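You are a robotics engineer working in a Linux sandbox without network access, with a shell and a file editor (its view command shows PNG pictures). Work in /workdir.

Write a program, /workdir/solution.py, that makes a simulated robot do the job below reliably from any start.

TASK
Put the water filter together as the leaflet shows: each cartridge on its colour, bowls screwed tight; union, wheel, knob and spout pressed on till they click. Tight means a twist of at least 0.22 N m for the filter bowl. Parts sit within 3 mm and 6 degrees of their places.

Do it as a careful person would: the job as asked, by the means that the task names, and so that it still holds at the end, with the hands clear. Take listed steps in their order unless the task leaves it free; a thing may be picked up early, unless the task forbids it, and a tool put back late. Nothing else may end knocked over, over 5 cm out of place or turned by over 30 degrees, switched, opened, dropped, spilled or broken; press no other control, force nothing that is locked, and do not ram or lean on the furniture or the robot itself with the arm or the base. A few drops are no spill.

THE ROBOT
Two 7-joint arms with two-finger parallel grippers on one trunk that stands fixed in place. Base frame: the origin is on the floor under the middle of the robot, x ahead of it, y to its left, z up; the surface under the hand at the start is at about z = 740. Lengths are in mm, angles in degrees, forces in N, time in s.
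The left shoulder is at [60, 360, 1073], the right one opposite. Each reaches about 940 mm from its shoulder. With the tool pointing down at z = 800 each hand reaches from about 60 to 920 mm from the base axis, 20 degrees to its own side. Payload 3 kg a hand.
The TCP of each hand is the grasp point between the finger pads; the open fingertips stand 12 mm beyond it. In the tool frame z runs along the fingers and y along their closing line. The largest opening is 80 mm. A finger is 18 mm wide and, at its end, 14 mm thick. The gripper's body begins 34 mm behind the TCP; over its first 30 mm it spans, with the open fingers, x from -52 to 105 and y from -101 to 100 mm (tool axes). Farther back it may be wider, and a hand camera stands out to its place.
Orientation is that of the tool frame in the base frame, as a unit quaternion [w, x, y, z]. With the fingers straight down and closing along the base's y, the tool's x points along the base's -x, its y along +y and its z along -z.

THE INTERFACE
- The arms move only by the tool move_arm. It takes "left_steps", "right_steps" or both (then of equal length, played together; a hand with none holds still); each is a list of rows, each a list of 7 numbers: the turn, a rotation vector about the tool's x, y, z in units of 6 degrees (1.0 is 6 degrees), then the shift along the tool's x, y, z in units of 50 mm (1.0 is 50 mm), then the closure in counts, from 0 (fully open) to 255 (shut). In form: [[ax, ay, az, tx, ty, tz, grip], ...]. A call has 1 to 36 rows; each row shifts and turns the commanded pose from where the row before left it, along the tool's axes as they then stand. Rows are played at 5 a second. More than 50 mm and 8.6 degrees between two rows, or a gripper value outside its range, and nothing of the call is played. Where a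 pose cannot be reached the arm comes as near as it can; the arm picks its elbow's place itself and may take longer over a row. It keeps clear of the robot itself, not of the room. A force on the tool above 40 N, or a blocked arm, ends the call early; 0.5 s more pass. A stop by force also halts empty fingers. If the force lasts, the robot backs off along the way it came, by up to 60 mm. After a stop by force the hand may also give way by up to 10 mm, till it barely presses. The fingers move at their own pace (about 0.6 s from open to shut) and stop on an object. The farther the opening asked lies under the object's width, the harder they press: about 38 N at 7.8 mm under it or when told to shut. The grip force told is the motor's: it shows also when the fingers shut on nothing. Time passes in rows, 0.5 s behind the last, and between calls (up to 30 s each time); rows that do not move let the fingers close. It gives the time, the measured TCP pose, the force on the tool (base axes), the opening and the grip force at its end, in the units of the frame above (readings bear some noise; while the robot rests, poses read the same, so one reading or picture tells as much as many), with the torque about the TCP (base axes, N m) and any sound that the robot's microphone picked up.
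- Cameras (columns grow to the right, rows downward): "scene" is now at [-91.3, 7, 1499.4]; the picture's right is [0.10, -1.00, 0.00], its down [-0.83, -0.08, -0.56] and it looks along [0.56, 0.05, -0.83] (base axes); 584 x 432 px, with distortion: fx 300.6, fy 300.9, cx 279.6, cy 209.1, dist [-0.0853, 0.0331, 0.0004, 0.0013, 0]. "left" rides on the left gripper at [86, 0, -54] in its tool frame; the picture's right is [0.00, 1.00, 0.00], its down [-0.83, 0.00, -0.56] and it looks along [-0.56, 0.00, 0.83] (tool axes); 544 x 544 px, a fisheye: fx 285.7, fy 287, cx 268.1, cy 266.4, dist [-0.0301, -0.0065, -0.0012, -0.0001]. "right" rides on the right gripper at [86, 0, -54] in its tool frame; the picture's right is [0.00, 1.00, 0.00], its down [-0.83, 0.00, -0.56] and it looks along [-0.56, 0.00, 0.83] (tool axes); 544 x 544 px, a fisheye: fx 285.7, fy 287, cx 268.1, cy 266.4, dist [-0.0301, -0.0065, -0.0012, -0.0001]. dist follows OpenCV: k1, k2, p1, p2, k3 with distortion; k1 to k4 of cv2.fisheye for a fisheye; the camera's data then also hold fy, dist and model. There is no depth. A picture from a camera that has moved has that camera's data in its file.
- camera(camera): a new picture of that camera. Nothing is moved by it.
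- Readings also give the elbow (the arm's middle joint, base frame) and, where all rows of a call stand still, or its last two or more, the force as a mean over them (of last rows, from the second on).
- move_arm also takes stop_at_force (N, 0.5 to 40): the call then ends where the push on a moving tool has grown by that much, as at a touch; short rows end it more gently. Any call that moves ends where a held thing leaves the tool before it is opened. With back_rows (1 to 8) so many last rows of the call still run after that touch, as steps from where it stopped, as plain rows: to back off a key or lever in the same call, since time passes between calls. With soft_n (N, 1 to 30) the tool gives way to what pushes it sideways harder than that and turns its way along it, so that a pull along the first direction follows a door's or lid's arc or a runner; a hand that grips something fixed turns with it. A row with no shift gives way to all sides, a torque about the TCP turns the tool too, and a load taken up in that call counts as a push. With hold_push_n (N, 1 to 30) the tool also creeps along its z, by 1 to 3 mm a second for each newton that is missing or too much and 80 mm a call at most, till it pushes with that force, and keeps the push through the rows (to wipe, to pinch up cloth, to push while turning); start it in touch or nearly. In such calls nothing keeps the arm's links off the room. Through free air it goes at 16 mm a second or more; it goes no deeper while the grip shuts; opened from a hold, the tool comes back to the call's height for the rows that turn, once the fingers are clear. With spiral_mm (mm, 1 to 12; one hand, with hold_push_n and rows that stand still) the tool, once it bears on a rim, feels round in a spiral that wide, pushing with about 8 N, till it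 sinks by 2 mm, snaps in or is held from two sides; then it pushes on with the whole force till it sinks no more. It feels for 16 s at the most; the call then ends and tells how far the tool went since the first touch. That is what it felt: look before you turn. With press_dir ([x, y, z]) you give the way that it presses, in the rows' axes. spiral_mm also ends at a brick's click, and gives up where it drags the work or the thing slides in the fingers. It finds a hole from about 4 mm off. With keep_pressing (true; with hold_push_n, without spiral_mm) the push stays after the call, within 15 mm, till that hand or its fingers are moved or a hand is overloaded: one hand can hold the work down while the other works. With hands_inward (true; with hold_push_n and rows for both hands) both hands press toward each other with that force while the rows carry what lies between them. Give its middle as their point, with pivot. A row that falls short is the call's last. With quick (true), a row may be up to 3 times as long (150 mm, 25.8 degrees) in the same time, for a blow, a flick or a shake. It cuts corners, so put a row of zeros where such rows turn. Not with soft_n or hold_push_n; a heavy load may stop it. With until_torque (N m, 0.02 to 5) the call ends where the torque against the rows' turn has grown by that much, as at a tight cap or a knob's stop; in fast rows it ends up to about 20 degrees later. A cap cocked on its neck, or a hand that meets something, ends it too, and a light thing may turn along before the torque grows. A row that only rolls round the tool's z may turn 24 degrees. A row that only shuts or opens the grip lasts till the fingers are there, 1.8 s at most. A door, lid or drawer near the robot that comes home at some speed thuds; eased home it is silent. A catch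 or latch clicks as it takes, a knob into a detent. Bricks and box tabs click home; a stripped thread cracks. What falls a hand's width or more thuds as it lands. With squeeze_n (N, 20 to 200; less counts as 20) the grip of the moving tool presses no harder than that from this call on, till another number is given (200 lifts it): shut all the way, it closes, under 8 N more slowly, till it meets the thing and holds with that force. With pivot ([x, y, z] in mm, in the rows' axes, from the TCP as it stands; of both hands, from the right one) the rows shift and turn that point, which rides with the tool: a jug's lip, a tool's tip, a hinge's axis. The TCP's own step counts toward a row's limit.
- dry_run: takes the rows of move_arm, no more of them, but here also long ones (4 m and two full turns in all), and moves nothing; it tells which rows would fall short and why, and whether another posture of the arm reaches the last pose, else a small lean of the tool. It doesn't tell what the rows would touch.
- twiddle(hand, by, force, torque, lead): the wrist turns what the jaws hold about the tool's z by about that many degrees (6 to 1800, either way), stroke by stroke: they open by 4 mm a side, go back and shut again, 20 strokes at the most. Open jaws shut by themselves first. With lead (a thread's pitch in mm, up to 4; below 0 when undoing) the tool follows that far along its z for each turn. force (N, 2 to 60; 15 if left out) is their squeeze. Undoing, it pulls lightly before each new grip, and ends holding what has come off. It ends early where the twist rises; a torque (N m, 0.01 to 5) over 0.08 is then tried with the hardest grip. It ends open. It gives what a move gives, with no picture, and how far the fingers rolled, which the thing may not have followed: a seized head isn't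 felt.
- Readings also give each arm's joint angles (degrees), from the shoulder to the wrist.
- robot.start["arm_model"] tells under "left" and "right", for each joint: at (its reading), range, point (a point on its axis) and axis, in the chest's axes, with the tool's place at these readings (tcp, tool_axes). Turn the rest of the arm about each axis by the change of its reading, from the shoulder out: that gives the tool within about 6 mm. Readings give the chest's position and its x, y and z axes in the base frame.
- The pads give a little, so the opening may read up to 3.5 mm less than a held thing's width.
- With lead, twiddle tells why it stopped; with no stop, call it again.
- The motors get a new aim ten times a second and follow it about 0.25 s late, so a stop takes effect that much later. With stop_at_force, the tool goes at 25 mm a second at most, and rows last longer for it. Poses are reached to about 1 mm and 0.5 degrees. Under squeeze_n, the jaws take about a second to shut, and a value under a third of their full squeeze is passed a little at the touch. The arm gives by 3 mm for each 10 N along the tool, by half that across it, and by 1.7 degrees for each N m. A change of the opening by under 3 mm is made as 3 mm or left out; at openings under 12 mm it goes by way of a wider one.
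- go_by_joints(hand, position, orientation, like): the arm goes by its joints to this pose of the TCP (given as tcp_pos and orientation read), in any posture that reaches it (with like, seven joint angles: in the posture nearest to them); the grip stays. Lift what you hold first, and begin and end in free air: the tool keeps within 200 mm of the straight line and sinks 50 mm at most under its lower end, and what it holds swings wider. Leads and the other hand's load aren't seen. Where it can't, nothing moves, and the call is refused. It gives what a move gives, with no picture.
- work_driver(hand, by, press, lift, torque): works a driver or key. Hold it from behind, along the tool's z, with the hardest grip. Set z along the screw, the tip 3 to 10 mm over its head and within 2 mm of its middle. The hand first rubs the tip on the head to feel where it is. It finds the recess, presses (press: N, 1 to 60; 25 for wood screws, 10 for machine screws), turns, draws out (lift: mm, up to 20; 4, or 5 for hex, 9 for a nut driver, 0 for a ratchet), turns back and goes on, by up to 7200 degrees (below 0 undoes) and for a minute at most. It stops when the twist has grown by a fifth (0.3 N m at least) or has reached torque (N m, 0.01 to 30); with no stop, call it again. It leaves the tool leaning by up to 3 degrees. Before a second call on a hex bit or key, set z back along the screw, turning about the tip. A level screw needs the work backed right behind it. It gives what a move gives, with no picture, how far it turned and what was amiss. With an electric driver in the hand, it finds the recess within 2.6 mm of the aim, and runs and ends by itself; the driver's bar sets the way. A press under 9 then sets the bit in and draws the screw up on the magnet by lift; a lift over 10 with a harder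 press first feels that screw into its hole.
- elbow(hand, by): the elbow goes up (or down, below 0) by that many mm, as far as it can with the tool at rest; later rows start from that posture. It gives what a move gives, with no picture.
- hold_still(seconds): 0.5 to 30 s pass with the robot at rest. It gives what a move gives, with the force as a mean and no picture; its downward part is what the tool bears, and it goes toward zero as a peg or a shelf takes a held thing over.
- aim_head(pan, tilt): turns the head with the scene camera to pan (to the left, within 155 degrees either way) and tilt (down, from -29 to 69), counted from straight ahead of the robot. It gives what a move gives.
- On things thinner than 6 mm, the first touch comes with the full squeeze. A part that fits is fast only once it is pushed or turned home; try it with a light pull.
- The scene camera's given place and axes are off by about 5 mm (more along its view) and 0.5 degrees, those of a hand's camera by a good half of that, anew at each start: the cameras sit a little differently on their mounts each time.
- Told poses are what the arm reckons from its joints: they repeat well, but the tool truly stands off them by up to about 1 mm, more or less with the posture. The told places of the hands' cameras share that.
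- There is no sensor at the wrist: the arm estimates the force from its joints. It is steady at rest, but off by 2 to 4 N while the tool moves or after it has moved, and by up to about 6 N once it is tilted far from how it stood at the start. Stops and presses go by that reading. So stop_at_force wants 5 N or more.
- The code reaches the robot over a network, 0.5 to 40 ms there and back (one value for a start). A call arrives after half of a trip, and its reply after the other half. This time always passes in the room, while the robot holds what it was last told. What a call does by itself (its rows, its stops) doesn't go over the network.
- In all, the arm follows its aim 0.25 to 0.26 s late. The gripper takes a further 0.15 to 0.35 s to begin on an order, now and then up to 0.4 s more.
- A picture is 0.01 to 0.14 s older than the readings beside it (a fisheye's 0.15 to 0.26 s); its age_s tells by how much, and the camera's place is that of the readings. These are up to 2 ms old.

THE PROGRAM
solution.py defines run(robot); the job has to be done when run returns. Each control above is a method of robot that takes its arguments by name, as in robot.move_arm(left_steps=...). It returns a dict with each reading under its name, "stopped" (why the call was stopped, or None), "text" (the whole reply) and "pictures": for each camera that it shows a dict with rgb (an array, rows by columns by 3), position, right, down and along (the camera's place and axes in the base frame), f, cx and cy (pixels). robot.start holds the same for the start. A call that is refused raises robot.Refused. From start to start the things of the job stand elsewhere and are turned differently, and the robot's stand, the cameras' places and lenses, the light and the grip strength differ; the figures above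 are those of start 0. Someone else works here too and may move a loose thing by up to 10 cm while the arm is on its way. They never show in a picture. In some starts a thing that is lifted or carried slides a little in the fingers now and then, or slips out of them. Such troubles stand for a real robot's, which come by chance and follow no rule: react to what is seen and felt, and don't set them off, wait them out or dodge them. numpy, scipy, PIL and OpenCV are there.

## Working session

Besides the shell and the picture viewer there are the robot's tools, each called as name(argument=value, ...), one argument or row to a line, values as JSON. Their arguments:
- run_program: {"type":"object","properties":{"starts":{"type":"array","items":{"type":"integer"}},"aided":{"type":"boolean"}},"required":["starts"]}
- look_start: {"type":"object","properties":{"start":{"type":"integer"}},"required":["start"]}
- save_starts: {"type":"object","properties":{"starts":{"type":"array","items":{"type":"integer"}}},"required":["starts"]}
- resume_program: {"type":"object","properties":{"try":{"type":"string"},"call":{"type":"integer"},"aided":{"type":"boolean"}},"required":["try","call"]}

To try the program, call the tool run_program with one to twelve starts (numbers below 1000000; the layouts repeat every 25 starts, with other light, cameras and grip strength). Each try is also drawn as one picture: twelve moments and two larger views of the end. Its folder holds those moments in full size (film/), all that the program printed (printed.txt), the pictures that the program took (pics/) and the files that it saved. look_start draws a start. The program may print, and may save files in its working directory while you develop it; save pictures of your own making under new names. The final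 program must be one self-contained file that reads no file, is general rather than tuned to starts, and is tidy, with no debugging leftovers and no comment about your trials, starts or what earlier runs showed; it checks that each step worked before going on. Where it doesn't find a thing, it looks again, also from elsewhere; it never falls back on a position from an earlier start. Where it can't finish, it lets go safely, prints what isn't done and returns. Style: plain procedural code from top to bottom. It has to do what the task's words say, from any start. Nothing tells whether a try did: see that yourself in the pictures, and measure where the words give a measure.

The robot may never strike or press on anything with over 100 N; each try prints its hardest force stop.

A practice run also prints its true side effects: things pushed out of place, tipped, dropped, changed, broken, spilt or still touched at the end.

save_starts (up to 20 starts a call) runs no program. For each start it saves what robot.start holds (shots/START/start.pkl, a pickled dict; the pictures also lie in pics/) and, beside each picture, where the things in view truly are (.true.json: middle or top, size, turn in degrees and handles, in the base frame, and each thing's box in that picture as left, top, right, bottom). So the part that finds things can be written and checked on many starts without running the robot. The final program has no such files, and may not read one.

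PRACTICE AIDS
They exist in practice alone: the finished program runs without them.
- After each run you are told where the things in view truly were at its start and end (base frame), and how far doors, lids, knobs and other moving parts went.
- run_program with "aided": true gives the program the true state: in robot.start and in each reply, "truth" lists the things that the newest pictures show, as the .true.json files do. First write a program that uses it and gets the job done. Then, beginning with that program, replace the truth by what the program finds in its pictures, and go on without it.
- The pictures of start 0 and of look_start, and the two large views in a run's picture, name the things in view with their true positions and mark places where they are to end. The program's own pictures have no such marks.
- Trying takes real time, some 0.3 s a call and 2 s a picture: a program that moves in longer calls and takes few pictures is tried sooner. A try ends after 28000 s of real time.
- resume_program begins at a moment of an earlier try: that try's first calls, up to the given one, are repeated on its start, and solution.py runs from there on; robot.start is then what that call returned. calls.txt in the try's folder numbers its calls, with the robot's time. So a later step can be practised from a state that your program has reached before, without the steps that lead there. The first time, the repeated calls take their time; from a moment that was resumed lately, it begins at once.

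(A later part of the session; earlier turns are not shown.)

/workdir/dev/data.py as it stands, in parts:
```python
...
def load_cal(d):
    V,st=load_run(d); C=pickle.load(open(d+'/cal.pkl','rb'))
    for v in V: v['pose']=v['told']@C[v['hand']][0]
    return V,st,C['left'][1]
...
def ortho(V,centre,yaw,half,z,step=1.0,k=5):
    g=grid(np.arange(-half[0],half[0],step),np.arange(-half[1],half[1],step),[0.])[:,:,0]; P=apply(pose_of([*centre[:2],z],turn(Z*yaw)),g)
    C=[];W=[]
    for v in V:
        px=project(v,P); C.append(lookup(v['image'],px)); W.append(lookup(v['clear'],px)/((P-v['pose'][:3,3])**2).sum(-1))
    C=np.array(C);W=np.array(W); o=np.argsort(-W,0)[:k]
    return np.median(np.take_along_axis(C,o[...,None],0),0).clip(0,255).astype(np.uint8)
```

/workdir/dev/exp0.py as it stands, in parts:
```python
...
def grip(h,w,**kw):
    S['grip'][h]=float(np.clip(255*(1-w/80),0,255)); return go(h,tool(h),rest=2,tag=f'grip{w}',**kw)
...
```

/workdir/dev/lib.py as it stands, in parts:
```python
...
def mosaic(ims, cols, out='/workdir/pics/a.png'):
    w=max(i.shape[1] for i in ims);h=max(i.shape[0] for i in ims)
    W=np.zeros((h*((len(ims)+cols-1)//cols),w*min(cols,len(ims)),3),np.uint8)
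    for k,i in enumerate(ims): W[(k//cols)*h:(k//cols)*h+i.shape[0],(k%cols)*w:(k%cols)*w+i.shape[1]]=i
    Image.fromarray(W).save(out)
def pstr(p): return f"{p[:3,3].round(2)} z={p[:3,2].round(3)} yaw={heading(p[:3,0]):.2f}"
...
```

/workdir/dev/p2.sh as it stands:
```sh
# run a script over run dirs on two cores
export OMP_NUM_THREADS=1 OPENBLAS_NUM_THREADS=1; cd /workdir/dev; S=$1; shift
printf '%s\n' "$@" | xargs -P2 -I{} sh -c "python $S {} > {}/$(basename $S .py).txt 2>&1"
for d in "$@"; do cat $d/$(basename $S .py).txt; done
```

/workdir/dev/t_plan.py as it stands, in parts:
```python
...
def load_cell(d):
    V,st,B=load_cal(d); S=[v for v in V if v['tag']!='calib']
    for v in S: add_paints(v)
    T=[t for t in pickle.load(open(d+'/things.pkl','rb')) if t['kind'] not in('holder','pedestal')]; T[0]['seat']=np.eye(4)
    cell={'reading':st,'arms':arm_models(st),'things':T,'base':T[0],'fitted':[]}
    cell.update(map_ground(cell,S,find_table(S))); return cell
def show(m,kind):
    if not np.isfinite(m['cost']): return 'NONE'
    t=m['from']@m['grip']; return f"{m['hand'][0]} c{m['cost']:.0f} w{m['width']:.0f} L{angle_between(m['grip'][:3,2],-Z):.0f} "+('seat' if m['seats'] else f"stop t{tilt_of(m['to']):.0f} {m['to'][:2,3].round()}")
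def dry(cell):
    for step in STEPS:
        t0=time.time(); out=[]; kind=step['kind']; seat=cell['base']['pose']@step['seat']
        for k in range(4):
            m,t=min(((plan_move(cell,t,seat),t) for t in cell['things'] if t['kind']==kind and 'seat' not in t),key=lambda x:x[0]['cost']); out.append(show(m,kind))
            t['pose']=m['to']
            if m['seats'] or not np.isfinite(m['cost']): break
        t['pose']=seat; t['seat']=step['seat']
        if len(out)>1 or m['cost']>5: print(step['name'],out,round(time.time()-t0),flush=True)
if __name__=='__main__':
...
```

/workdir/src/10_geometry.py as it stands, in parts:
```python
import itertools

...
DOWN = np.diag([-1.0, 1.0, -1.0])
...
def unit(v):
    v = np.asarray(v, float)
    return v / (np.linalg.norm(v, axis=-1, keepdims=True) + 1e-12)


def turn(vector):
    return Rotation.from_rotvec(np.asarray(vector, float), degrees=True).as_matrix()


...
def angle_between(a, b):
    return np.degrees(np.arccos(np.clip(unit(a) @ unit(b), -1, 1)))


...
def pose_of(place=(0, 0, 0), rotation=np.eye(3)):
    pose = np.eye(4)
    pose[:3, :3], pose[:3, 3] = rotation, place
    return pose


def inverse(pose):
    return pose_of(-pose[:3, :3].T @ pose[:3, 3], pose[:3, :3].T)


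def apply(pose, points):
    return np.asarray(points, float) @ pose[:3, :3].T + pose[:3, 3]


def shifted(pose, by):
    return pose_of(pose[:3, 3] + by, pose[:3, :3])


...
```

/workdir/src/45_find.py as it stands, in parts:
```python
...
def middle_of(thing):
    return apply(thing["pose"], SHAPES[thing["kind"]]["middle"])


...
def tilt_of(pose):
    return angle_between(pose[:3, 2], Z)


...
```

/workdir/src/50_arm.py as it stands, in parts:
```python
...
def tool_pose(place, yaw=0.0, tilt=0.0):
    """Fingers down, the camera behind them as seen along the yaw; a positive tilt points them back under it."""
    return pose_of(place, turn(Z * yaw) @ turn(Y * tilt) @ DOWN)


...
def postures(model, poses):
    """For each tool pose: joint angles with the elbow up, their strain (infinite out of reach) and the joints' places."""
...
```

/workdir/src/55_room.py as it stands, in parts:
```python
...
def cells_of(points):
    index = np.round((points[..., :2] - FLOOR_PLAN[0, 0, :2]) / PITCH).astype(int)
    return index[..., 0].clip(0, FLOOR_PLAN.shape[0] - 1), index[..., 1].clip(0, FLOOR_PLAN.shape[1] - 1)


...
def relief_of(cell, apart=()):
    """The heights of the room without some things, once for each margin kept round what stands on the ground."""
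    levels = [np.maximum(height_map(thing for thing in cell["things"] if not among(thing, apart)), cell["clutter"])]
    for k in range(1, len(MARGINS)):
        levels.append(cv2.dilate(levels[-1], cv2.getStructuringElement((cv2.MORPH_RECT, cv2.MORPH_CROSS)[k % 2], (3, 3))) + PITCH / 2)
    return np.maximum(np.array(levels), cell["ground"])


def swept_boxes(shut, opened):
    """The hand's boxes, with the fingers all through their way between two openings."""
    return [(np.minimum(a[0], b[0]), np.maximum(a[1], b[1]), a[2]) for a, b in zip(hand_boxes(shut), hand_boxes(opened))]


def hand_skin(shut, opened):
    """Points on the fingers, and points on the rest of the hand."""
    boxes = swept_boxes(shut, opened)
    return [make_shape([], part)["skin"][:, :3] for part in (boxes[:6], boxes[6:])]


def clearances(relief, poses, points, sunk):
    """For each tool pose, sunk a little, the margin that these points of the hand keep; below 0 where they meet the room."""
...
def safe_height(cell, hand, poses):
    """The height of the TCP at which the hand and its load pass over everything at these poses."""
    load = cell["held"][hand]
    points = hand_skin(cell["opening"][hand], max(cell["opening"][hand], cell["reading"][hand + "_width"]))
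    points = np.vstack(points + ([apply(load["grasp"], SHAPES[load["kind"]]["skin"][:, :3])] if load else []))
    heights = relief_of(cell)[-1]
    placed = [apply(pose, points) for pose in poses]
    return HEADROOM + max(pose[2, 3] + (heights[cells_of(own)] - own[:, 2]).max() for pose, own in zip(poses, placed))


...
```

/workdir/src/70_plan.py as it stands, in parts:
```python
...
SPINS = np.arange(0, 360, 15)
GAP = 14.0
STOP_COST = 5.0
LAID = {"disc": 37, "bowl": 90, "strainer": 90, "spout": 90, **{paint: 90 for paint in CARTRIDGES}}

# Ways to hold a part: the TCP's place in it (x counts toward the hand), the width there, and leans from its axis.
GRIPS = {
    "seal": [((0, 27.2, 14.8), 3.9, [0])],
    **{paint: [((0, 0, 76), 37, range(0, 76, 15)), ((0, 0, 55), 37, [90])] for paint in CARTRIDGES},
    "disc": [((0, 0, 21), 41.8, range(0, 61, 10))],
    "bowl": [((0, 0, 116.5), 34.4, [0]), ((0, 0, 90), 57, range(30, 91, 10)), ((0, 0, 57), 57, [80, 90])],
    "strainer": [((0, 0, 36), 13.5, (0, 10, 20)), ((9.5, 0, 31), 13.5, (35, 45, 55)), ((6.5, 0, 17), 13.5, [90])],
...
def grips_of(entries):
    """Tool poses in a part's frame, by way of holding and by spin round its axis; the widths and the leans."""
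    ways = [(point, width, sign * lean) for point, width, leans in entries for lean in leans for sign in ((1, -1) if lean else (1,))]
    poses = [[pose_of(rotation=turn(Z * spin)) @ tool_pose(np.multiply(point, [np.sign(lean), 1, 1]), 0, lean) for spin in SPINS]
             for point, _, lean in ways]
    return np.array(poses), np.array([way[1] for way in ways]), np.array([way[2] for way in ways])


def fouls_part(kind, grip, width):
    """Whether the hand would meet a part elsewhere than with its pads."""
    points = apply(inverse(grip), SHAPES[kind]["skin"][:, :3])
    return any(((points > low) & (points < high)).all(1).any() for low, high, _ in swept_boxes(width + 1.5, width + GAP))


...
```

View /workdir/start0/pics/000_scene.png

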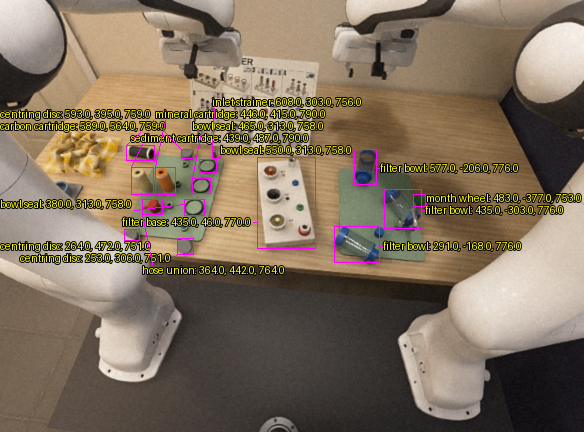

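```bash
cd /workdir && python - <<'E'
import re
p='src/70_plan.py'; s=open(p).read()
a=s.index('def fouls_part'); 
s=s[:a]+'''@functools.cache
def self_fouls(kind):
    """Which grips would meet the part elsewhere than with the pads."""
    grips, widths, _ = grips_of(GRIPS[kind])
    fouls = np.zeros(grips.shape[:2], bool)
    for way, spin in np.ndindex(fouls.shape):
        points = apply(inverse(grips[way, spin]), SHAPES[kind]["skin"][:, :3])
        boxes = swept_boxes(widths[way] + 1.5, widths[way] + GAP)
        fouls[way, spin] = any(((points > low) & (points < high)).all(1).any() for low, high, _ in boxes)
    return fouls


def tool_costs(cell, tools, costs, widths, relief, gap, rise):
    """For each hand, these costs of a table of tool poses plus those of leaning, tight room and strain on the arm."""
    lean, slope = angle_between(tools[..., :3, 2], -Z), np.abs(angle_between(tools[..., :3, 1], Z) - 90)
    costs = costs + np.where((lean < 62) & (slope < 26), (lean / 30) ** 2 + (slope / 10) ** 2, np.inf)
    for row, poses, width in zip(costs, tools, widths):
        for points, sunk, penalties in zip(hand_skin(width, width + gap), (1, 5), TIGHTNESS):
            tried = np.isfinite(row)
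            room = clearances(relief, poses[tried], points, sunk)
            row[tried] += np.array([np.inf, *penalties, 0, 0, 0, 0, 0])[(room / PITCH + 1).astype(int)]
    totals = {hand: costs.copy() for hand in SIDE}
    for (hand, total), height in itertools.product(totals.items(), (0, rise)):
        tried = np.isfinite(total) & (np.linalg.norm(tools[..., :2, 3] - cell["arms"][hand]["shoulder"][:2], axis=-1) < 1000)
        total[~tried] = np.inf
        if tried.any():
            total[tried] += postures(cell["arms"][hand], [shifted(tool, Z * height) for tool in tools[tried]])[1] / 2
    return totals


def station(cell, kind, pose, relief, seat=False):
    """A pose of a part, with the cost of each grip on it there for each hand."""
    if kind not in KEYED and tilt_of(pose) > 1:
        across = unit(np.cross(Z, pose[:3, 2]))
        pose = pose_of(pose[:3, 3], np.column_stack([np.cross(across, pose[:3, 2]), across, pose[:3, 2]]))
    grips, widths, leans = grips_of(GRIPS[kind])
    costs = np.where(self_fouls(kind), np.inf, 0) if kind in KEYED else np.zeros(grips.shape[:2])
    if seat:
        costs += np.where((leans != 0) & (kind == "bowl"), np.inf, (leans / 20) ** 2)[:, None]
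    tools = shifted(pose, Z * seat * ENTRIES[kind][1]) @ grips
    rise = 90 if seat and kind == "bowl" else 40
    return {"pose": pose, **tool_costs(cell, tools, costs, widths, relief, 8 if seat else GAP, rise)}


def cost_of(move):
    return move["cost"]


def best_move(kind, starts, ends):
    """The cheapest way to take a part from one of some stations to one of others with a single grip."""
    grips, widths, _ = grips_of(GRIPS[kind])
    best = {"cost": np.inf}
    for start, end, hand in itertools.product(starts, ends, SIDE):
        costs = start[hand] + (end[hand] if kind in KEYED else end[hand].min(1, keepdims=True)) + end["onward"]
        way, spin = np.unravel_index(costs.argmin(), costs.shape)
        if costs[way, spin] < best["cost"]:
            twist = 0 if kind in KEYED else SPINS[end[hand][way].argmin()] - SPINS[spin]
            best = {"cost": costs[way, spin], "hand": hand, "thing": start.get("thing"), "grip": grips[way, spin], "width": widths[way],
                    "from": start["pose"], "to": end["pose"] @ pose_of(rotation=turn(Z * twist)), "seats": not end["onward"]}
    return best


def stops_for(cell, kind, tilt, ends):
    """Stations on the bare table where a part may be put down with this tilt, roomy and near its way between two ends."""
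    shape, relief, stops = SHAPES[kind], relief_of(cell), []
    room = ndimage.distance_transform_edt(cell["bare"] & (relief[0] <= TABLE)) * PITCH
    places, room = FLOOR_PLAN[::8, ::8].reshape(-1, 3), room[::8, ::8].ravel()
    way = sum(np.linalg.norm(places - end, axis=1) for end in ends)
    costs = np.where(room > shape["radius"] * (1 if tilt else 0.5) + 20, way / 5 - np.minimum(room, 110), np.inf)
    for _ in range(6):
        spot = costs.argmin()
        for yaw in range(0, 360, 45 if tilt or kind in KEYED else 360) if np.isfinite(costs[spot]) else ():
            rotation = turn(Z * yaw) @ turn(Y * tilt)
            offset = [*(rotation @ shape["middle"])[:2], (shape["skin"][:, :3] @ rotation[2]).min()]
            stop = station(cell, kind, pose_of(places[spot] - offset, rotation), relief)
            stops.append({**stop, "onward": STOP_COST + way[spot] / 300 + max(0, 80 - room[spot]) / 30})
        costs[np.linalg.norm(places - places[spot], axis=1) < 110] = np.inf
    return stops


def starts_of(cell, thing, apart=()):
    """The stations that a thing is at: a cartridge is alike at both ends. A hand that has seen it closely is preferred."""
    under = [other for other in cell["things"] if other["kind"] == "pedestal" and thing["kind"] == "seal"
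             and np.linalg.norm(middle_of(other) - middle_of(thing)) < 15]
    relief, poses = relief_of(cell, [thing, *under, *apart]), [thing["pose"]]
    if thing["kind"] in CARTRIDGES:
        poses.append(thing["pose"] @ pose_of([0, 0, 85], DOWN))
    starts = [{**station(cell, thing["kind"], pose, relief), "thing": thing} for pose in poses]
    for start, hand in itertools.product(starts, SIDE):
        start[hand] += 2 * (thing.get("seen by") != hand)
        for missed in thing.get("missed", ()):
            tools = start["pose"] @ grips_of(GRIPS[thing["kind"]])[0]
            start[hand] += 10 * (np.abs(tools[..., :3, :3] - missed[:3, :3]).max((2, 3)) < 0.3)
    return starts


def plan_move(cell, things, seat):
    """The first move on the cheapest way of one of these parts to its seat, by stops on the table where that helps."""
    kind, starts = things[0]["kind"], [start for thing in things for start in starts_of(cell, thing)]
    goals = [{**station(cell, kind, seat, relief_of(cell), seat=True), "onward": 0}]
    for level, tilt in enumerate([0] * (kind != "spout") + ([LAID[kind]] if kind in LAID else [])):
        if best_move(kind, starts, goals)["cost"] < (3 * level + 2) * STOP_COST:
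            break
        stops = stops_for(cell, kind, tilt, (seat[:3, 3], np.mean([middle_of(thing) for thing in things], 0)))
        risk = 2 * STOP_COST * (kind in ("disc", "strainer", "seal") and not tilt)
        goals += [{**stop, "onward": stop["onward"] + risk + best_move(kind, [stop], goals)["cost"]} for stop in stops]
    return best_move(kind, starts, goals)
'''
s=s.replace('STOP_COST = 5.0\n','STOP_COST = 5.0\nTIGHTNESS = ((6, 2.5, 1, 0.3), (np.inf, 10, 5, 3, 2, 1.2, 0.7, 0.3))\n')
open(p,'w').write(s)
p='src/55_room.py'; s=open(p).read()
s=s.replace('def hand_skin(','@functools.cache\ndef hand_skin(')
s=s.replace('max(cell["opening"][hand], cell["reading"][hand + "_width"]))','max(cell["opening"][hand], round(cell["reading"][hand + "_width"])))')
open(p,'w').write(s)
p='src/10_geometry.py'; s=open(p).read()
s=s.replace('import itertools','import functools\nimport itertools')
open(p,'w').write(s)
p='dev/t_plan.py'; s=open(p).read()
s=s.replace("""m,t=min(((plan_move(cell,t,seat),t) for t in cell['things'] if t['kind']==kind and 'seat' not in t),key=lambda x:x[0]['cost']); out.append(show(m,kind))
            t['pose']=m['to']
""","""c=[t for t in cell['things'] if t['kind']==kind and 'seat' not in t]; m=plan_move(cell,c,seat); out.append(show(m,kind))
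            t=m.get('thing',c[0]); t['pose']=m.get('to',t['pose'])
""").replace("if m['seats'] or not np.isfinite(m['cost'])","if not np.isfinite(m['cost']) or m['seats']").replace("m['cost']>5","m['cost']>7")
open(p,'w').write(s)
E
time sh dev/p2.sh t_plan.py /workdir/runs/027_start1{00,05,06,12}
```

```text
/workdir/runs/027_start100
black cartridge ['l c14 w37 L60 stop t0 [400. 188.]', 'r c2 w37 L0 seat'] 2
disc 3 ['l c8 w42 L10 seat'] 0
bowl 1 ['r c14 w57 L60 stop t0 [304. 172.]', 'r c2 w34 L0 seat'] 2
bowl 2 ['l c13 w57 L50 stop t0 [384. 188.]', 'r c2 w34 L0 seat'] 2
bowl 3 ['l c24 w57 L90 stop t90 [704. -75.]', 'r c13 w57 L50 stop t0 [608. -68.]', 'r c2 w34 L0 seat'] 7
/workdir/runs/027_start105
seal 1 ['l c8 w4 L0 seat'] 0
seal 2 ['l c8 w4 L0 seat'] 0
black cartridge ['l c14 w37 L60 stop t0 [544.  92.]', 'r c2 w37 L0 seat'] 2
bowl 1 ['NONE'] 4
bowl 2 ['l c14 w57 L60 stop t0 [560.  92.]', 'r c2 w34 L0 seat'] 2
bowl 3 ['r c14 w57 L50 stop t0 [ 816. -100.]', 'r c2 w34 L0 seat'] 1
strainer ['l c11 w14 L45 seat'] 1
/workdir/runs/027_start106
seal 2 ['r c8 w4 L0 seat'] 0
bowl 1 ['l c14 w57 L50 stop t0 [ 368. -100.]', 'l c2 w34 L0 seat'] 2
bowl 2 ['r c14 w57 L60 stop t0 [ 752. -356.]', 'r c2 w34 L0 seat'] 2
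bowl 3 ['r c13 w57 L40 stop t0 [ 384. -116.]', 'l c2 w34 L0 seat'] 2
strainer ['r c14 w14 L45 seat'] 1
union ['l c15 w34 L20 stop t0 [362.  70.]', 'r c5 w34 L20 seat'] 7
/workdir/runs/027_start112
cream cartridge ['l c15 w37 L60 stop t0 [496.  44.]', 'r c2 w37 L0 seat'] 2
black cartridge ['l c16 w37 L60 stop t0 [496.  44.]', 'r c2 w37 L0 seat'] 2
disc 3 ['NONE'] 4
bowl 1 ['r c14 w57 L50 stop t0 [ 512. -148.]', 'r c2 w34 L0 seat'] 2
bowl 2 ['r c14 w57 L50 stop t0 [512. -52.]', 'r c2 w34 L0 seat'] 2
bowl 3 ['r c14 w57 L50 stop t0 [ 528. -116.]', 'l c2 w34 L0 seat'] 2
union ['r c8 w34 L10 seat'] 0
wheel ['l c8 w32 L10 seat'] 0
real	0m50.504s
user	1m35.659s
sys	0m1.748s
```

```bash
cd /workdir/dev && cat > t_x.py <<'E'
from t_plan import *
cell=load_cell('/workdir/runs/027_start105'); print(pstr(cell['base']['pose']))
for k in (9,10,11):
    seat=cell['base']['pose']@STEPS[k]['seat']
    for h in SIDE:
        m=cell['arms'][h]; print(k,h,np.linalg.norm(seat[:2,3]-m['shoulder'][:2]).round(),end=' ')
        for z in (0,40,70,99,110):
            P=[tool_pose(seat[:3,3]+[0,0,116.5+z],y) for y in range(0,360,30)]; a,s,_=postures(m,P); print(z,s.min().round(1),a[s.argmin(),3].round(),end=' | ')
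        print()
print(m['range'])
cell=load_cell('/workdir/runs/027_start112')
for t in cell['things']:
    if t['kind']=='disc':
        print(pstr(t['pose']),[(o['kind'],np.linalg.norm(middle_of(o)-middle_of(t)).round()) for o in cell['things'] if np.linalg.norm(middle_of(o)-middle_of(t))<130])
        s=starts_of(cell,t)[0]; print({h:s[h].min(1).round() for h in SIDE})
E
python t_x.py; grep -n "disc" ../all_true.txt | head -30 | cut -c1-200
```

```text
[697.36   3.46 739.43] z=[0. 0. 1.] yaw=-144.38
9 left 800.0 0 0.0 43.0 | 40 0.0 39.0 | 70 0.0 32.0 | 99 inf 26.0 | 110 inf 20.0 | 
9 right 829.0 0 inf 20.0 | 40 inf 20.0 | 70 inf 20.0 | 99 inf 20.0 | 110 inf 20.0 | 
10 left 758.0 0 0.0 70.0 | 40 0.0 68.0 | 70 0.0 66.0 | 99 0.0 64.0 | 110 0.0 63.0 | 
10 right 737.0 0 0.0 78.0 | 40 0.0 77.0 | 70 0.0 75.0 | 99 0.0 73.0 | 110 0.0 72.0 | 
11 left 725.0 0 0.0 82.0 | 40 0.0 81.0 | 70 0.0 80.0 | 99 0.0 78.0 | 110 0.0 77.0 | 
11 right 647.0 0 0.0 105.0 | 40 0.0 104.0 | 70 0.0 103.0 | 99 0.0 101.0 | 110 0.0 101.0 | 
[[-164.  164.]
 [ -99.   99.]
 [-164.  164.]
 [   6.  174.]
 [-164.  164.]
 [ -33.  179.]
 [-209.  119.]]
[287.17 152.11 742.88] z=[-0.577 -0.009  0.816] yaw=-173.84 [('union', np.float64(91.0)), ('seal', np.float64(116.0)), ('disc', np.float64(0.0)), ('strainer', np.float64(63.0)), ('holder', np.float64(78.0)), ('pedestal', np.float64(116.0))]
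{'left': array([inf, inf, inf, inf, inf, inf, inf, inf, inf, inf, inf, inf, inf]), 'right': array([inf, inf, inf, inf, inf, inf, inf, inf, inf, inf, inf, inf, inf])}
[573.65 280.16 749.13] z=[0.019 0.008 1.   ] yaw=-0.00 [('orange', np.float64(126.0)), ('seal', np.float64(128.0)), ('seal', np.float64(72.0)), ('disc', np.float64(0.0)), ('pedestal', np.float64(129.0)), ('pedestal', np.float64(72.0)), ('holder', np.float64(110.0)), ('holder', np.float64(27.0))]
{'left': array([ 8.,  6.,  7.,  5.,  8.,  4.,  6.,  5., inf, 10., inf, inf, inf]), 'right': array([inf, inf, inf, 11.,  9., 10.,  9., 12., inf, inf, inf, inf, inf])}
[396.7  307.31 750.8 ] z=[0.403 0.411 0.818] yaw=73.50 [('seal', np.float64(118.0)), ('seal', np.float64(101.0)), ('disc', np.float64(0.0)), ('holder', np.float64(126.0)), ('pedestal', np.float64(101.0)), ('pedestal', np.float64(117.0)), ('holder', np.float64(31.0)), ('holder', np.float64(67.0))]
{'left': array([inf, inf, inf, inf,  3.,  5.,  3.,  3.,  4.,  3., inf,  3., inf]), 'right': array([inf, inf, inf, inf, inf,  5.,  2.,  3.,  2.,  2.,  3.,  3., 13.])}
6:   centring disc [253.0, 306.0, 751.0] [42.0, 42.0, 22.0] yaw 121.0 tilt 37 [725.0, 778.0] 
7:   centring disc [264.0, 472.0, 751.0] [42.0, 42.0, 22.0] yaw 90.0 tilt 0 [740.0, 762.0] 
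8:   centring disc [593.0, 395.0, 759.0] [42.0, 42.0, 22.0] yaw 167.0 tilt 0 [748.0, 770.0] 
23:   centring disc [326.0, 362.0, 759.0] [42.0, 42.0, 22.0] yaw 43.0 tilt 0 [748.0, 770.0] 
24:   centring disc [415.0, 365.0, 760.0] [42.0, 42.0, 22.0] yaw -88.0 tilt 0 [749.0, 771.0] 
25:   centring disc [561.0, 360.0, 759.0] [42.0, 42.0, 22.0] yaw 86.0 tilt 3 [747.0, 772.0] 
40:   centring disc [288.0, 330.0, 759.0] [42.0, 42.0, 22.0] yaw -95.0 tilt 0 [748.0, 770.0] 
41:   centring disc [582.0, 406.0, 759.0] [42.0, 42.0, 22.0] yaw -143.0 tilt 0 [748.0, 770.0] 
42:   centring disc [599.0, 538.0, 751.0] [42.0, 42.0, 22.0] yaw 61.0 tilt 0 [740.0, 762.0] 
57:   centring disc [479.0, 408.0, 759.0] [42.0, 42.0, 22.0] yaw -14.0 tilt 3 [747.0, 771.0] 
58:   centring disc [560.0, 406.0, 759.0] [42.0, 42.0, 22.0] yaw 96.0 tilt 4 [746.0, 772.0] 
59:   centring disc [707.0, 511.0, 751.0] [42.0, 42.0, 22.0] yaw 108.0 tilt 0 [740.0, 762.0] 
74:   centring disc [321.0, 522.0, 751.0] [42.0, 42.0, 22.0] yaw 175.0 tilt 0 [740.0, 762.0] 
75:   centring disc [521.0, 470.0, 759.0] [42.0, 42.0, 22.0] yaw -106.0 tilt 0 [748.0, 770.0] 
76:   centring disc [610.0, 423.0, 760.0] [42.0, 42.0, 22.0] yaw -92.0 tilt 0 [749.0, 771.0] 
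91:   centring disc [706.0, 463.0, 751.0] [42.0, 42.0, 22.0] yaw -177.0 tilt 0 [740.0, 762.0] 
92:   centring disc [717.0, 394.0, 759.0] [42.0, 42.0, 22.0] yaw 64.0 tilt 0 [748.0, 770.0] 
93:   centring disc [825.0, 358.0, 759.0] [42.0, 42.0, 22.0] yaw -90.0 tilt 0 [748.0, 770.0] 
108:   centring disc [450.0, 297.0, 759.0] [42.0, 42.0, 22.0] yaw 165.0 tilt 3 [747.0, 771.0] 
109:   centring disc [452.0, 382.0, 759.0] [42.0, 42.0, 22.0] yaw 21.0 tilt 0 [748.0, 770.0] 
110:   centring disc [660.0, 318.0, 751.0] [42.0, 42.0, 22.0] yaw -64.0 tilt 0 [740.0, 762.0] 
125:   centring disc [434.0, 346.0, 759.0] [42.0, 42.0, 22.0] yaw -166.0 tilt 0 [748.0, 770.0] 
126:   centring disc [551.0, 234.0, 760.0] [42.0, 42.0, 22.0] yaw -91.0 tilt 0 [749.0, 771.0] 
127:   centring disc [636.0, 232.0, 760.0] [42.0, 42.0, 22.0] yaw -91.0 tilt 0 [749.0, 771.0] 
142:   centring disc [292.0, 337.0, 759.0] [42.0, 42.0, 22.0] yaw -150.0 tilt 0 [748.0, 770.0] 
143:   centring disc [389.0, 470.0, 759.0] [42.0, 42.0, 22.0] yaw 45.0 tilt 0 [748.0, 770.0] 
144:   centring disc [550.0, 391.0, 760.0] [42.0, 42.0, 22.0] yaw -90.0 tilt 0 [749.0, 771.0] 
159:   centring disc [470.0, 570.0, 751.0] [42.0, 42.0, 22.0] yaw -93.0 tilt 0 [740.0, 762.0] 
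160:   centring disc [530.0, 441.0, 760.0] [42.0, 42.0, 22.0] yaw -90.0 tilt 0 [749.0, 771.0] 
161:   centring disc [639.0, 434.0, 759.0] [42.0, 42.0, 22.0] yaw 163.0 tilt 3 [747.0, 771.0] 
```

```bash
cd /workdir/dev && cat > t_x.py <<'E'
from t_plan import *
d='/workdir/runs/027_start112'; cell=load_cell(d); V,st,B=load_cal(d)
r=relief_of(cell)[0]; i,j=cells_of(np.array([287,152.]))
im=np.uint8(np.clip((r-735)*3,0,255)); im=np.dstack([im,im,np.maximum(im,cell['bare']*90).astype(np.uint8)])[i-75:i+75,j-75:j+75]
mosaic([cv2.resize(im,(300,300),interpolation=0),ortho(V,[287,152],0,(150,150),745)],2)
E
python t_x.py
```

```text
(no output)
```

View /workdir/pics/a.png

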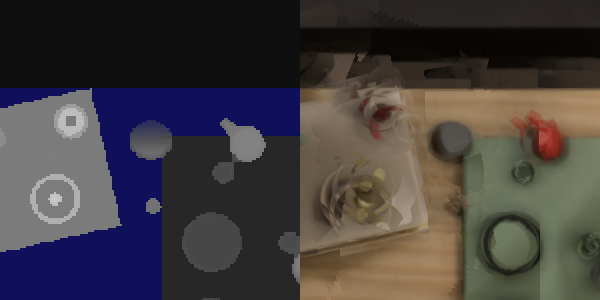

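```bash
cd /workdir && ls runs | tr '\n' ' '; ls runs/015_start1 | head -30; for r in 015 021; do echo "== $r"; cat runs/${r}_start1/solution.py 2>/dev/null | head -70; done; cat runs/015_start1/log.txt | cut -c1-190 | head -40
```

```text
002_start1 004_start0 005_start0 006_start25 007_start1 008_start1 009_start1 010_start1 011_start1 011_start3 012_start1 012_start3 013_start1 014_start1 015_start1 016_start1 017_start1 018_start1 019_start1 020_start1 021_start1 022_start1 023_start1 024_start1 025_start3 026_start100 026_start101 026_start102 026_start103 027_start100 027_start105 027_start106 027_start112 calls.txt
cart0.png
cart1.png
cart2.png
disc0.png
disc1.png
disc2.png
film
film.png
log.txt
pics
printed.txt
solution.py
== 015
import sys; sys.path.insert(0,'/workdir/dev')
from exp0 import *
def run(robot):
    begin(robot,'state3'); S['grip']['left']=91
    h='left'; B=S['B']; ims=[]
    def shot():
        go(h,tool(h),rest=2); v=look(h); ims.append(cv2.resize(v['rgb'][200:400,150:390],None,fx=1.25,fy=1.25)); return v
    N=apply(B,[*NECKS[2],53.2])
    p=measure(h,'seal',pose_of(N-[0,0,2]),free=freedoms((1.5,1.5,.5),(1,1,0))); log(N,p[:3,3]-N)
    d=p[:3,3]-N; yaw=wrap(2*(heading(d)-90))/2; log('yaw',yaw)
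    grip(h,68); g=tp(N+Z*11,yaw); go(h,shifted(g,Z*30),shifted(g,Z*8)); go(h,g,mm=3,tag='down',stop_at_force=6)
    grip(h,57.5); shot(); grip(h,64); go(h,shifted(g,Z*14)); grip(h,51.5); shot()
    r=go(h,shifted(g,-Z*24),mm=2,tag='press',stop_at_force=32); shot()
    go(h,shifted(g,Z*50))
    S['safe']=845
    for i,(kind,xy) in enumerate((('cream',[502,464]),('black',[624,464]),('orange',[421,476]))):
        rel=pick(h,kind,pose_of([*xy,748]),76,52,0)
        g,rel=place_over(h,kind,rel,pose_of([*NECKS[i],PLATE]),35,f'cart{i}')
        r=go(h,shifted(g,-Z*6),mm=3,stop_at_force=8,tag=f'ins')
        grip(h,52); go(h,shifted(tool(h),Z*30)); S['safe']=870
    for i,xyz in enumerate(([415,364,749],[326,361,748],[562,359,748])):
        rel=pick(h,'disc',pose_of(xyz),22,56,0,tilt=10*(i==1))
        g,rel=place_over(h,'disc',rel,pose_of([*NECKS[i],PLATE+85-12.5]),25,f'disc{i}')
        r=go(h,shifted(g,-Z*6),mm=3,stop_at_force=8,tag=f'ins')
        grip(h,56); go(h,shifted(tool(h),Z*30))
    go(h,shifted(tool(h),Z*60),tp([480,360,1000]))
    mosaic(ims,4); save('state4')
    h='right'
    go(h,tp([520,-260,1000]),rest=4); look(h)
== 021
import sys; sys.path.insert(0,'/workdir/dev')
from exp0 import *
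def run(robot):
    begin(robot,'state6'); h='right'; B=S['B']; ims=[]; S['grip']['right']=92
    def shot():
        go(h,tool(h),rest=2); v=look(h); ims.append(cv2.resize(v['rgb'][200:400,150:390],None,fx=1.25,fy=1.25)); return v
    def press(g,f=35):
        go(h,shifted(tool(h),Z*30)); grip(h,0); go(h,shifted(g,Z*6),rest=1)
        go(h,shifted(g,-Z*25),mm=2,stop_at_force=f); rep(h,'press'); go(h,shifted(tool(h),Z*40))
    go(h,shifted(tool(h),Z*60),tp([520,-150,960])); S['safe']=915
    by=heading(B[:3,0])
    for kind,c,at,top in (('wheel',[503,-283,747.5],WHEEL_PIN,17),('knob',[496,-206,749],KNOB_PIN,22)):
        rel=pick(h,kind,pose_of(c),top+2,50,0,yaw=0); 
        g,rel=place_over(h,kind,rel,pose_of([*at,40.85]),22,kind,yaw=by+90); shot()
        for f in (8,16,30):
            go(h,shifted(g,-Z*12),mm=2,stop_at_force=f); rep(h,f'{kind} {f}'); log('   depth',(tool(h)[2,3]-g[2,3]).round(1))
        shot(); grip(h,50); tr(h,'wheel','knob'); press(pose_of(apply(B,[*at,40.85+top+12]),g[:3,:3])); tr(h,'wheel','knob')
        go(h,shifted(tool(h),Z*100))
    go(h,tp([520,-200,1000]))
    for c,yaw,tilt in (([380,-250,960],-35,0),([330,-330,950],0,10),([420,-230,900],-80,20),([420,-460,950],80,5)):
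        t=tool(h); cp=campose(c,yaw,tilt); go(h,pose_of([*t[:2,3],990],t[:3,:3]),pose_of([*cp[:2,3],990],cp[:3,:3]),shifted(cp,Z*max(0,915-cp[2,3])),rest=4); look(h)
    go(h,shifted(tool(h),Z*80),tp([520,-300,1020]))
    h='left'
    rel=pick(h,'strainer',pose_of([514,355,748]),30,30,0); 
    g,rel=place_over(h,'strainer',rel,pose_of([*INLET,35.2]),32,'strainer',yaw=by+45); shot()
    for f in (8,):
        go(h,shifted(g,-Z*6),mm=2,stop_at_force=f); rep(h,f'strainer {f}'); log('   depth',(tool(h)[2,3]-g[2,3]).round(1))
    shot(); grip(h,30); go(h,shifted(tool(h),Z*20)); shot(); tr(h,'strainer')
    mosaic(ims,4); save('state7')
measure seal [556.21 109.5  790.73] z=[ 0.003 -0.009  1.   ] yaw=0.00 0.62
[557.02413069 110.82889749 793.76506269] [-0.81037835 -1.32406553 -3.03982529]
yaw -31.46821401691085
grip68 left at [618.3 110.9 882.4] err [0. 0. 0.] F [-0.7, 0.8, 1.7] T [-0.12, -0.22, -0.02] w 68.2 0.0 t 164.4 None {}
down left at [556.8 110.7 804.7] err [-0.2 -0.1 -0.1] F [-0.6, 0.7, 0.5] T [-0.07, -0.17, 0.05] w 68.2 0.1 t 167.0 None {}
grip57.5 left at [556.4 109.8 804.6] err [-0.4 -0.9 -0.1] F [-2.1, -1.3, 0.3] T [-0.15, -0.15, 0.04] w 57.8 1.5 t 168.3 None {}
grip64 left at [556.4 110.8 804.8] err [-0.1  0.9  0.2] F [-1.1, 0.5, -0.1] T [-0.09, -0.18, 0.03] w 63.8 0.0 t 170.8 None {}
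grip51.5 left at [557.  110.8 818.7] err [ 0.  -0.1  1. ] F [-0.7, -0.1, -0.1] T [0.2, -0.05, -0.06] w 51.8 0.0 t 172.8 None {}
press left at [558.3 110.2 792.2] err [ 1.3 -0.6 11.4] F [-10.1, 4.4, 29.0] T [0.16, -0.13, 0.07] w 51.8 0.1 t 178.3 None {}
measure cream [502.29 464.71 748.  ] z=[0. 0. 1.] yaw=0.00 0.62
grip52 left at [562.6 463.  917.8] err [0. 0. 0.] F [-1.0, -0.2, 1.9] T [0.07, -0.14, -0.1] w 51.8 0.2 t 185.3 None {}
down left at [502.9 464.3 824.2] err [ 0.6 -0.4  0.2] F [-1.8, 0.3, 2.3] T [0.01, -0.1, -0.01] w 51.8 0.1 t 187.4 None {}
grip0 left at [502.6 464.3 824.1] err [-0.3  0.  -0.1] F [-0.6, 1.4, 1.4] T [-0.05, -0.01, 0.04] w 36.3 36.9 t 189.4 None {}
lift left at [502.7 464.9 844.1] err [0.4 0.2 0.1] F [0.0, 0.8, 0.5] T [0.06, -0.08, 0.01] w 36.3 37.0 t 190.8 None {}
inhand cream d(tool) [-0.34 -0.87  0.08] [0.53 0.4  0.  ] 0.56
base [469.87  67.58 740.5 ] z=[0. 0. 1.] yaw=8.60 0.74
ins left at [374.   83.  851.2] err [-0.4 -0.9  5.8] F [-0.5, 1.1, 3.1] T [-0.09, -0.14, -0.06] w 36.3 37.5 t 199.4 stopped in row 14 (left hand): the force on the tool changed by as much as
grip52 left at [374.   83.  851.2] err [0. 0. 0.] F [-0.5, 1.1, 2.8] T [-0.07, -0.13, -0.06] w 52.4 0.1 t 200.9 None {}
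measure black [625.33 464.29 748.  ] z=[0. 0. 1.] yaw=0.00 0.57
grip52 left at [684.3 465.1 919.3] err [-0.1  0.1 -0.1] F [-1.6, 0.7, 1.0] T [-0.01, -0.2, -0.02] w 52.4 0.0 t 207.1 None {}
down left at [625.9 464.7 823.9] err [ 0.6  0.4 -0.1] F [-0.4, 1.1, 2.0] T [-0.02, -0.08, 0.03] w 52.4 0.0 t 209.3 None {}
grip0 left at [625.6 464.4 823.8] err [-0.3 -0.3 -0.1] F [-0.4, 0.8, 2.0] T [0.04, -0.1, 0.04] w 37.0 37.1 t 210.8 None {}
lift left at [625.1 464.5 844.2] err [-0.2  0.2  0.2] F [-1.9, 0.2, -0.6] T [0.08, -0.26, 0.01] w 37.0 37.0 t 212.1 None {}
inhand black d(tool) [ 0.64  0.41 -0.02] [ 0.04  0.67 -0.  ] 0.74
base [470.37  67.46 740.2 ] z=[0. 0. 1.] yaw=8.44 0.54
ins left at [467.4  96.9 850.9] err [0.5 0.1 5.9] F [-0.7, 0.6, 2.9] T [-0.01, -0.17, 0.05] w 37.0 36.9 t 220.9 stopped in row 14 (left hand): the force on the tool changed by as much as was
grip52 left at [467.4  96.9 850.9] err [0. 0. 0.] F [-0.7, 0.5, 3.1] T [-0.01, -0.16, 0.04] w 52.0 0.0 t 222.2 None {}
measure orange [420.8  476.19 748.  ] z=[0. 0. 1.] yaw=0.00 0.56
grip52 left at [482.9 475.9 918.5] err [0. 0. 0.] F [-1.8, -0.1, -0.5] T [0.19, -0.25, 0.03] w 52.0 0.1 t 227.9 None {}
down left at [421.4 476.3 824.2] err [0.6 0.1 0.2] F [-0.9, -0.5, 2.1] T [0.18, -0.22, 0.06] w 52.0 0.2 t 230.0 None {}
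grip0 left at [421.4 476.3 824.3] err [0.  0.  0.1] F [-1.0, -0.6, 1.9] T [0.17, -0.26, 0.04] w 35.9 37.2 t 231.5 None {}
lift left at [420.7 475.9 843.8] err [-0.1 -0.3 -0.2] F [-0.8, 1.2, -1.4] T [-0.06, -0.14, -0.01] w 35.9 36.9 t 232.8 None {}
inhand orange d(tool) [-0.85 -0.29 -0.16] [ 0.36 -0.47  0.  ] 0.69
base [470.3   67.33 740.24] z=[0. 0. 1.] yaw=8.60 0.47
ins left at [557.4 110.4 851.5] err [ 0.9 -0.7  6.2] F [-0.4, 0.9, 1.8] T [0.01, -0.14, -0.03] w 35.7 36.3 t 241.7 stopped in row 14 (left hand): the force on the tool changed by as much as 
grip52 left at [557.5 111.4 851.5] err [0.1 1.  0. ] F [-0.5, 0.6, 1.3] T [-0.01, -0.24, -0.03] w 51.8 0.1 t 243.2 None {}
measure disc [415.88 365.43 749.  ] z=[0. 0. 1.] yaw=0.00 0.31
grip56 left at [475.4 364.2 857.6] err [0. 0. 0.] F [-1.9, -0.2, 1.8] T [0.06, -0.24, 0.0] w 55.6 0.0 t 248.6 None {}
down left at [416.1 365.2 770.7] err [ 0.2 -0.2 -0.3] F [-1.8, 0.7, 2.5] T [0.01, -0.33, 0.08] w 55.6 0.1 t 250.6 None {}
grip0 left at [416.2 365.5 770.7] err [0.1 0.3 0. ] F [-1.0, 0.5, 1.9] T [0.03, -0.27, 0.07] w 40.6 36.9 t 252.1 None {}
```

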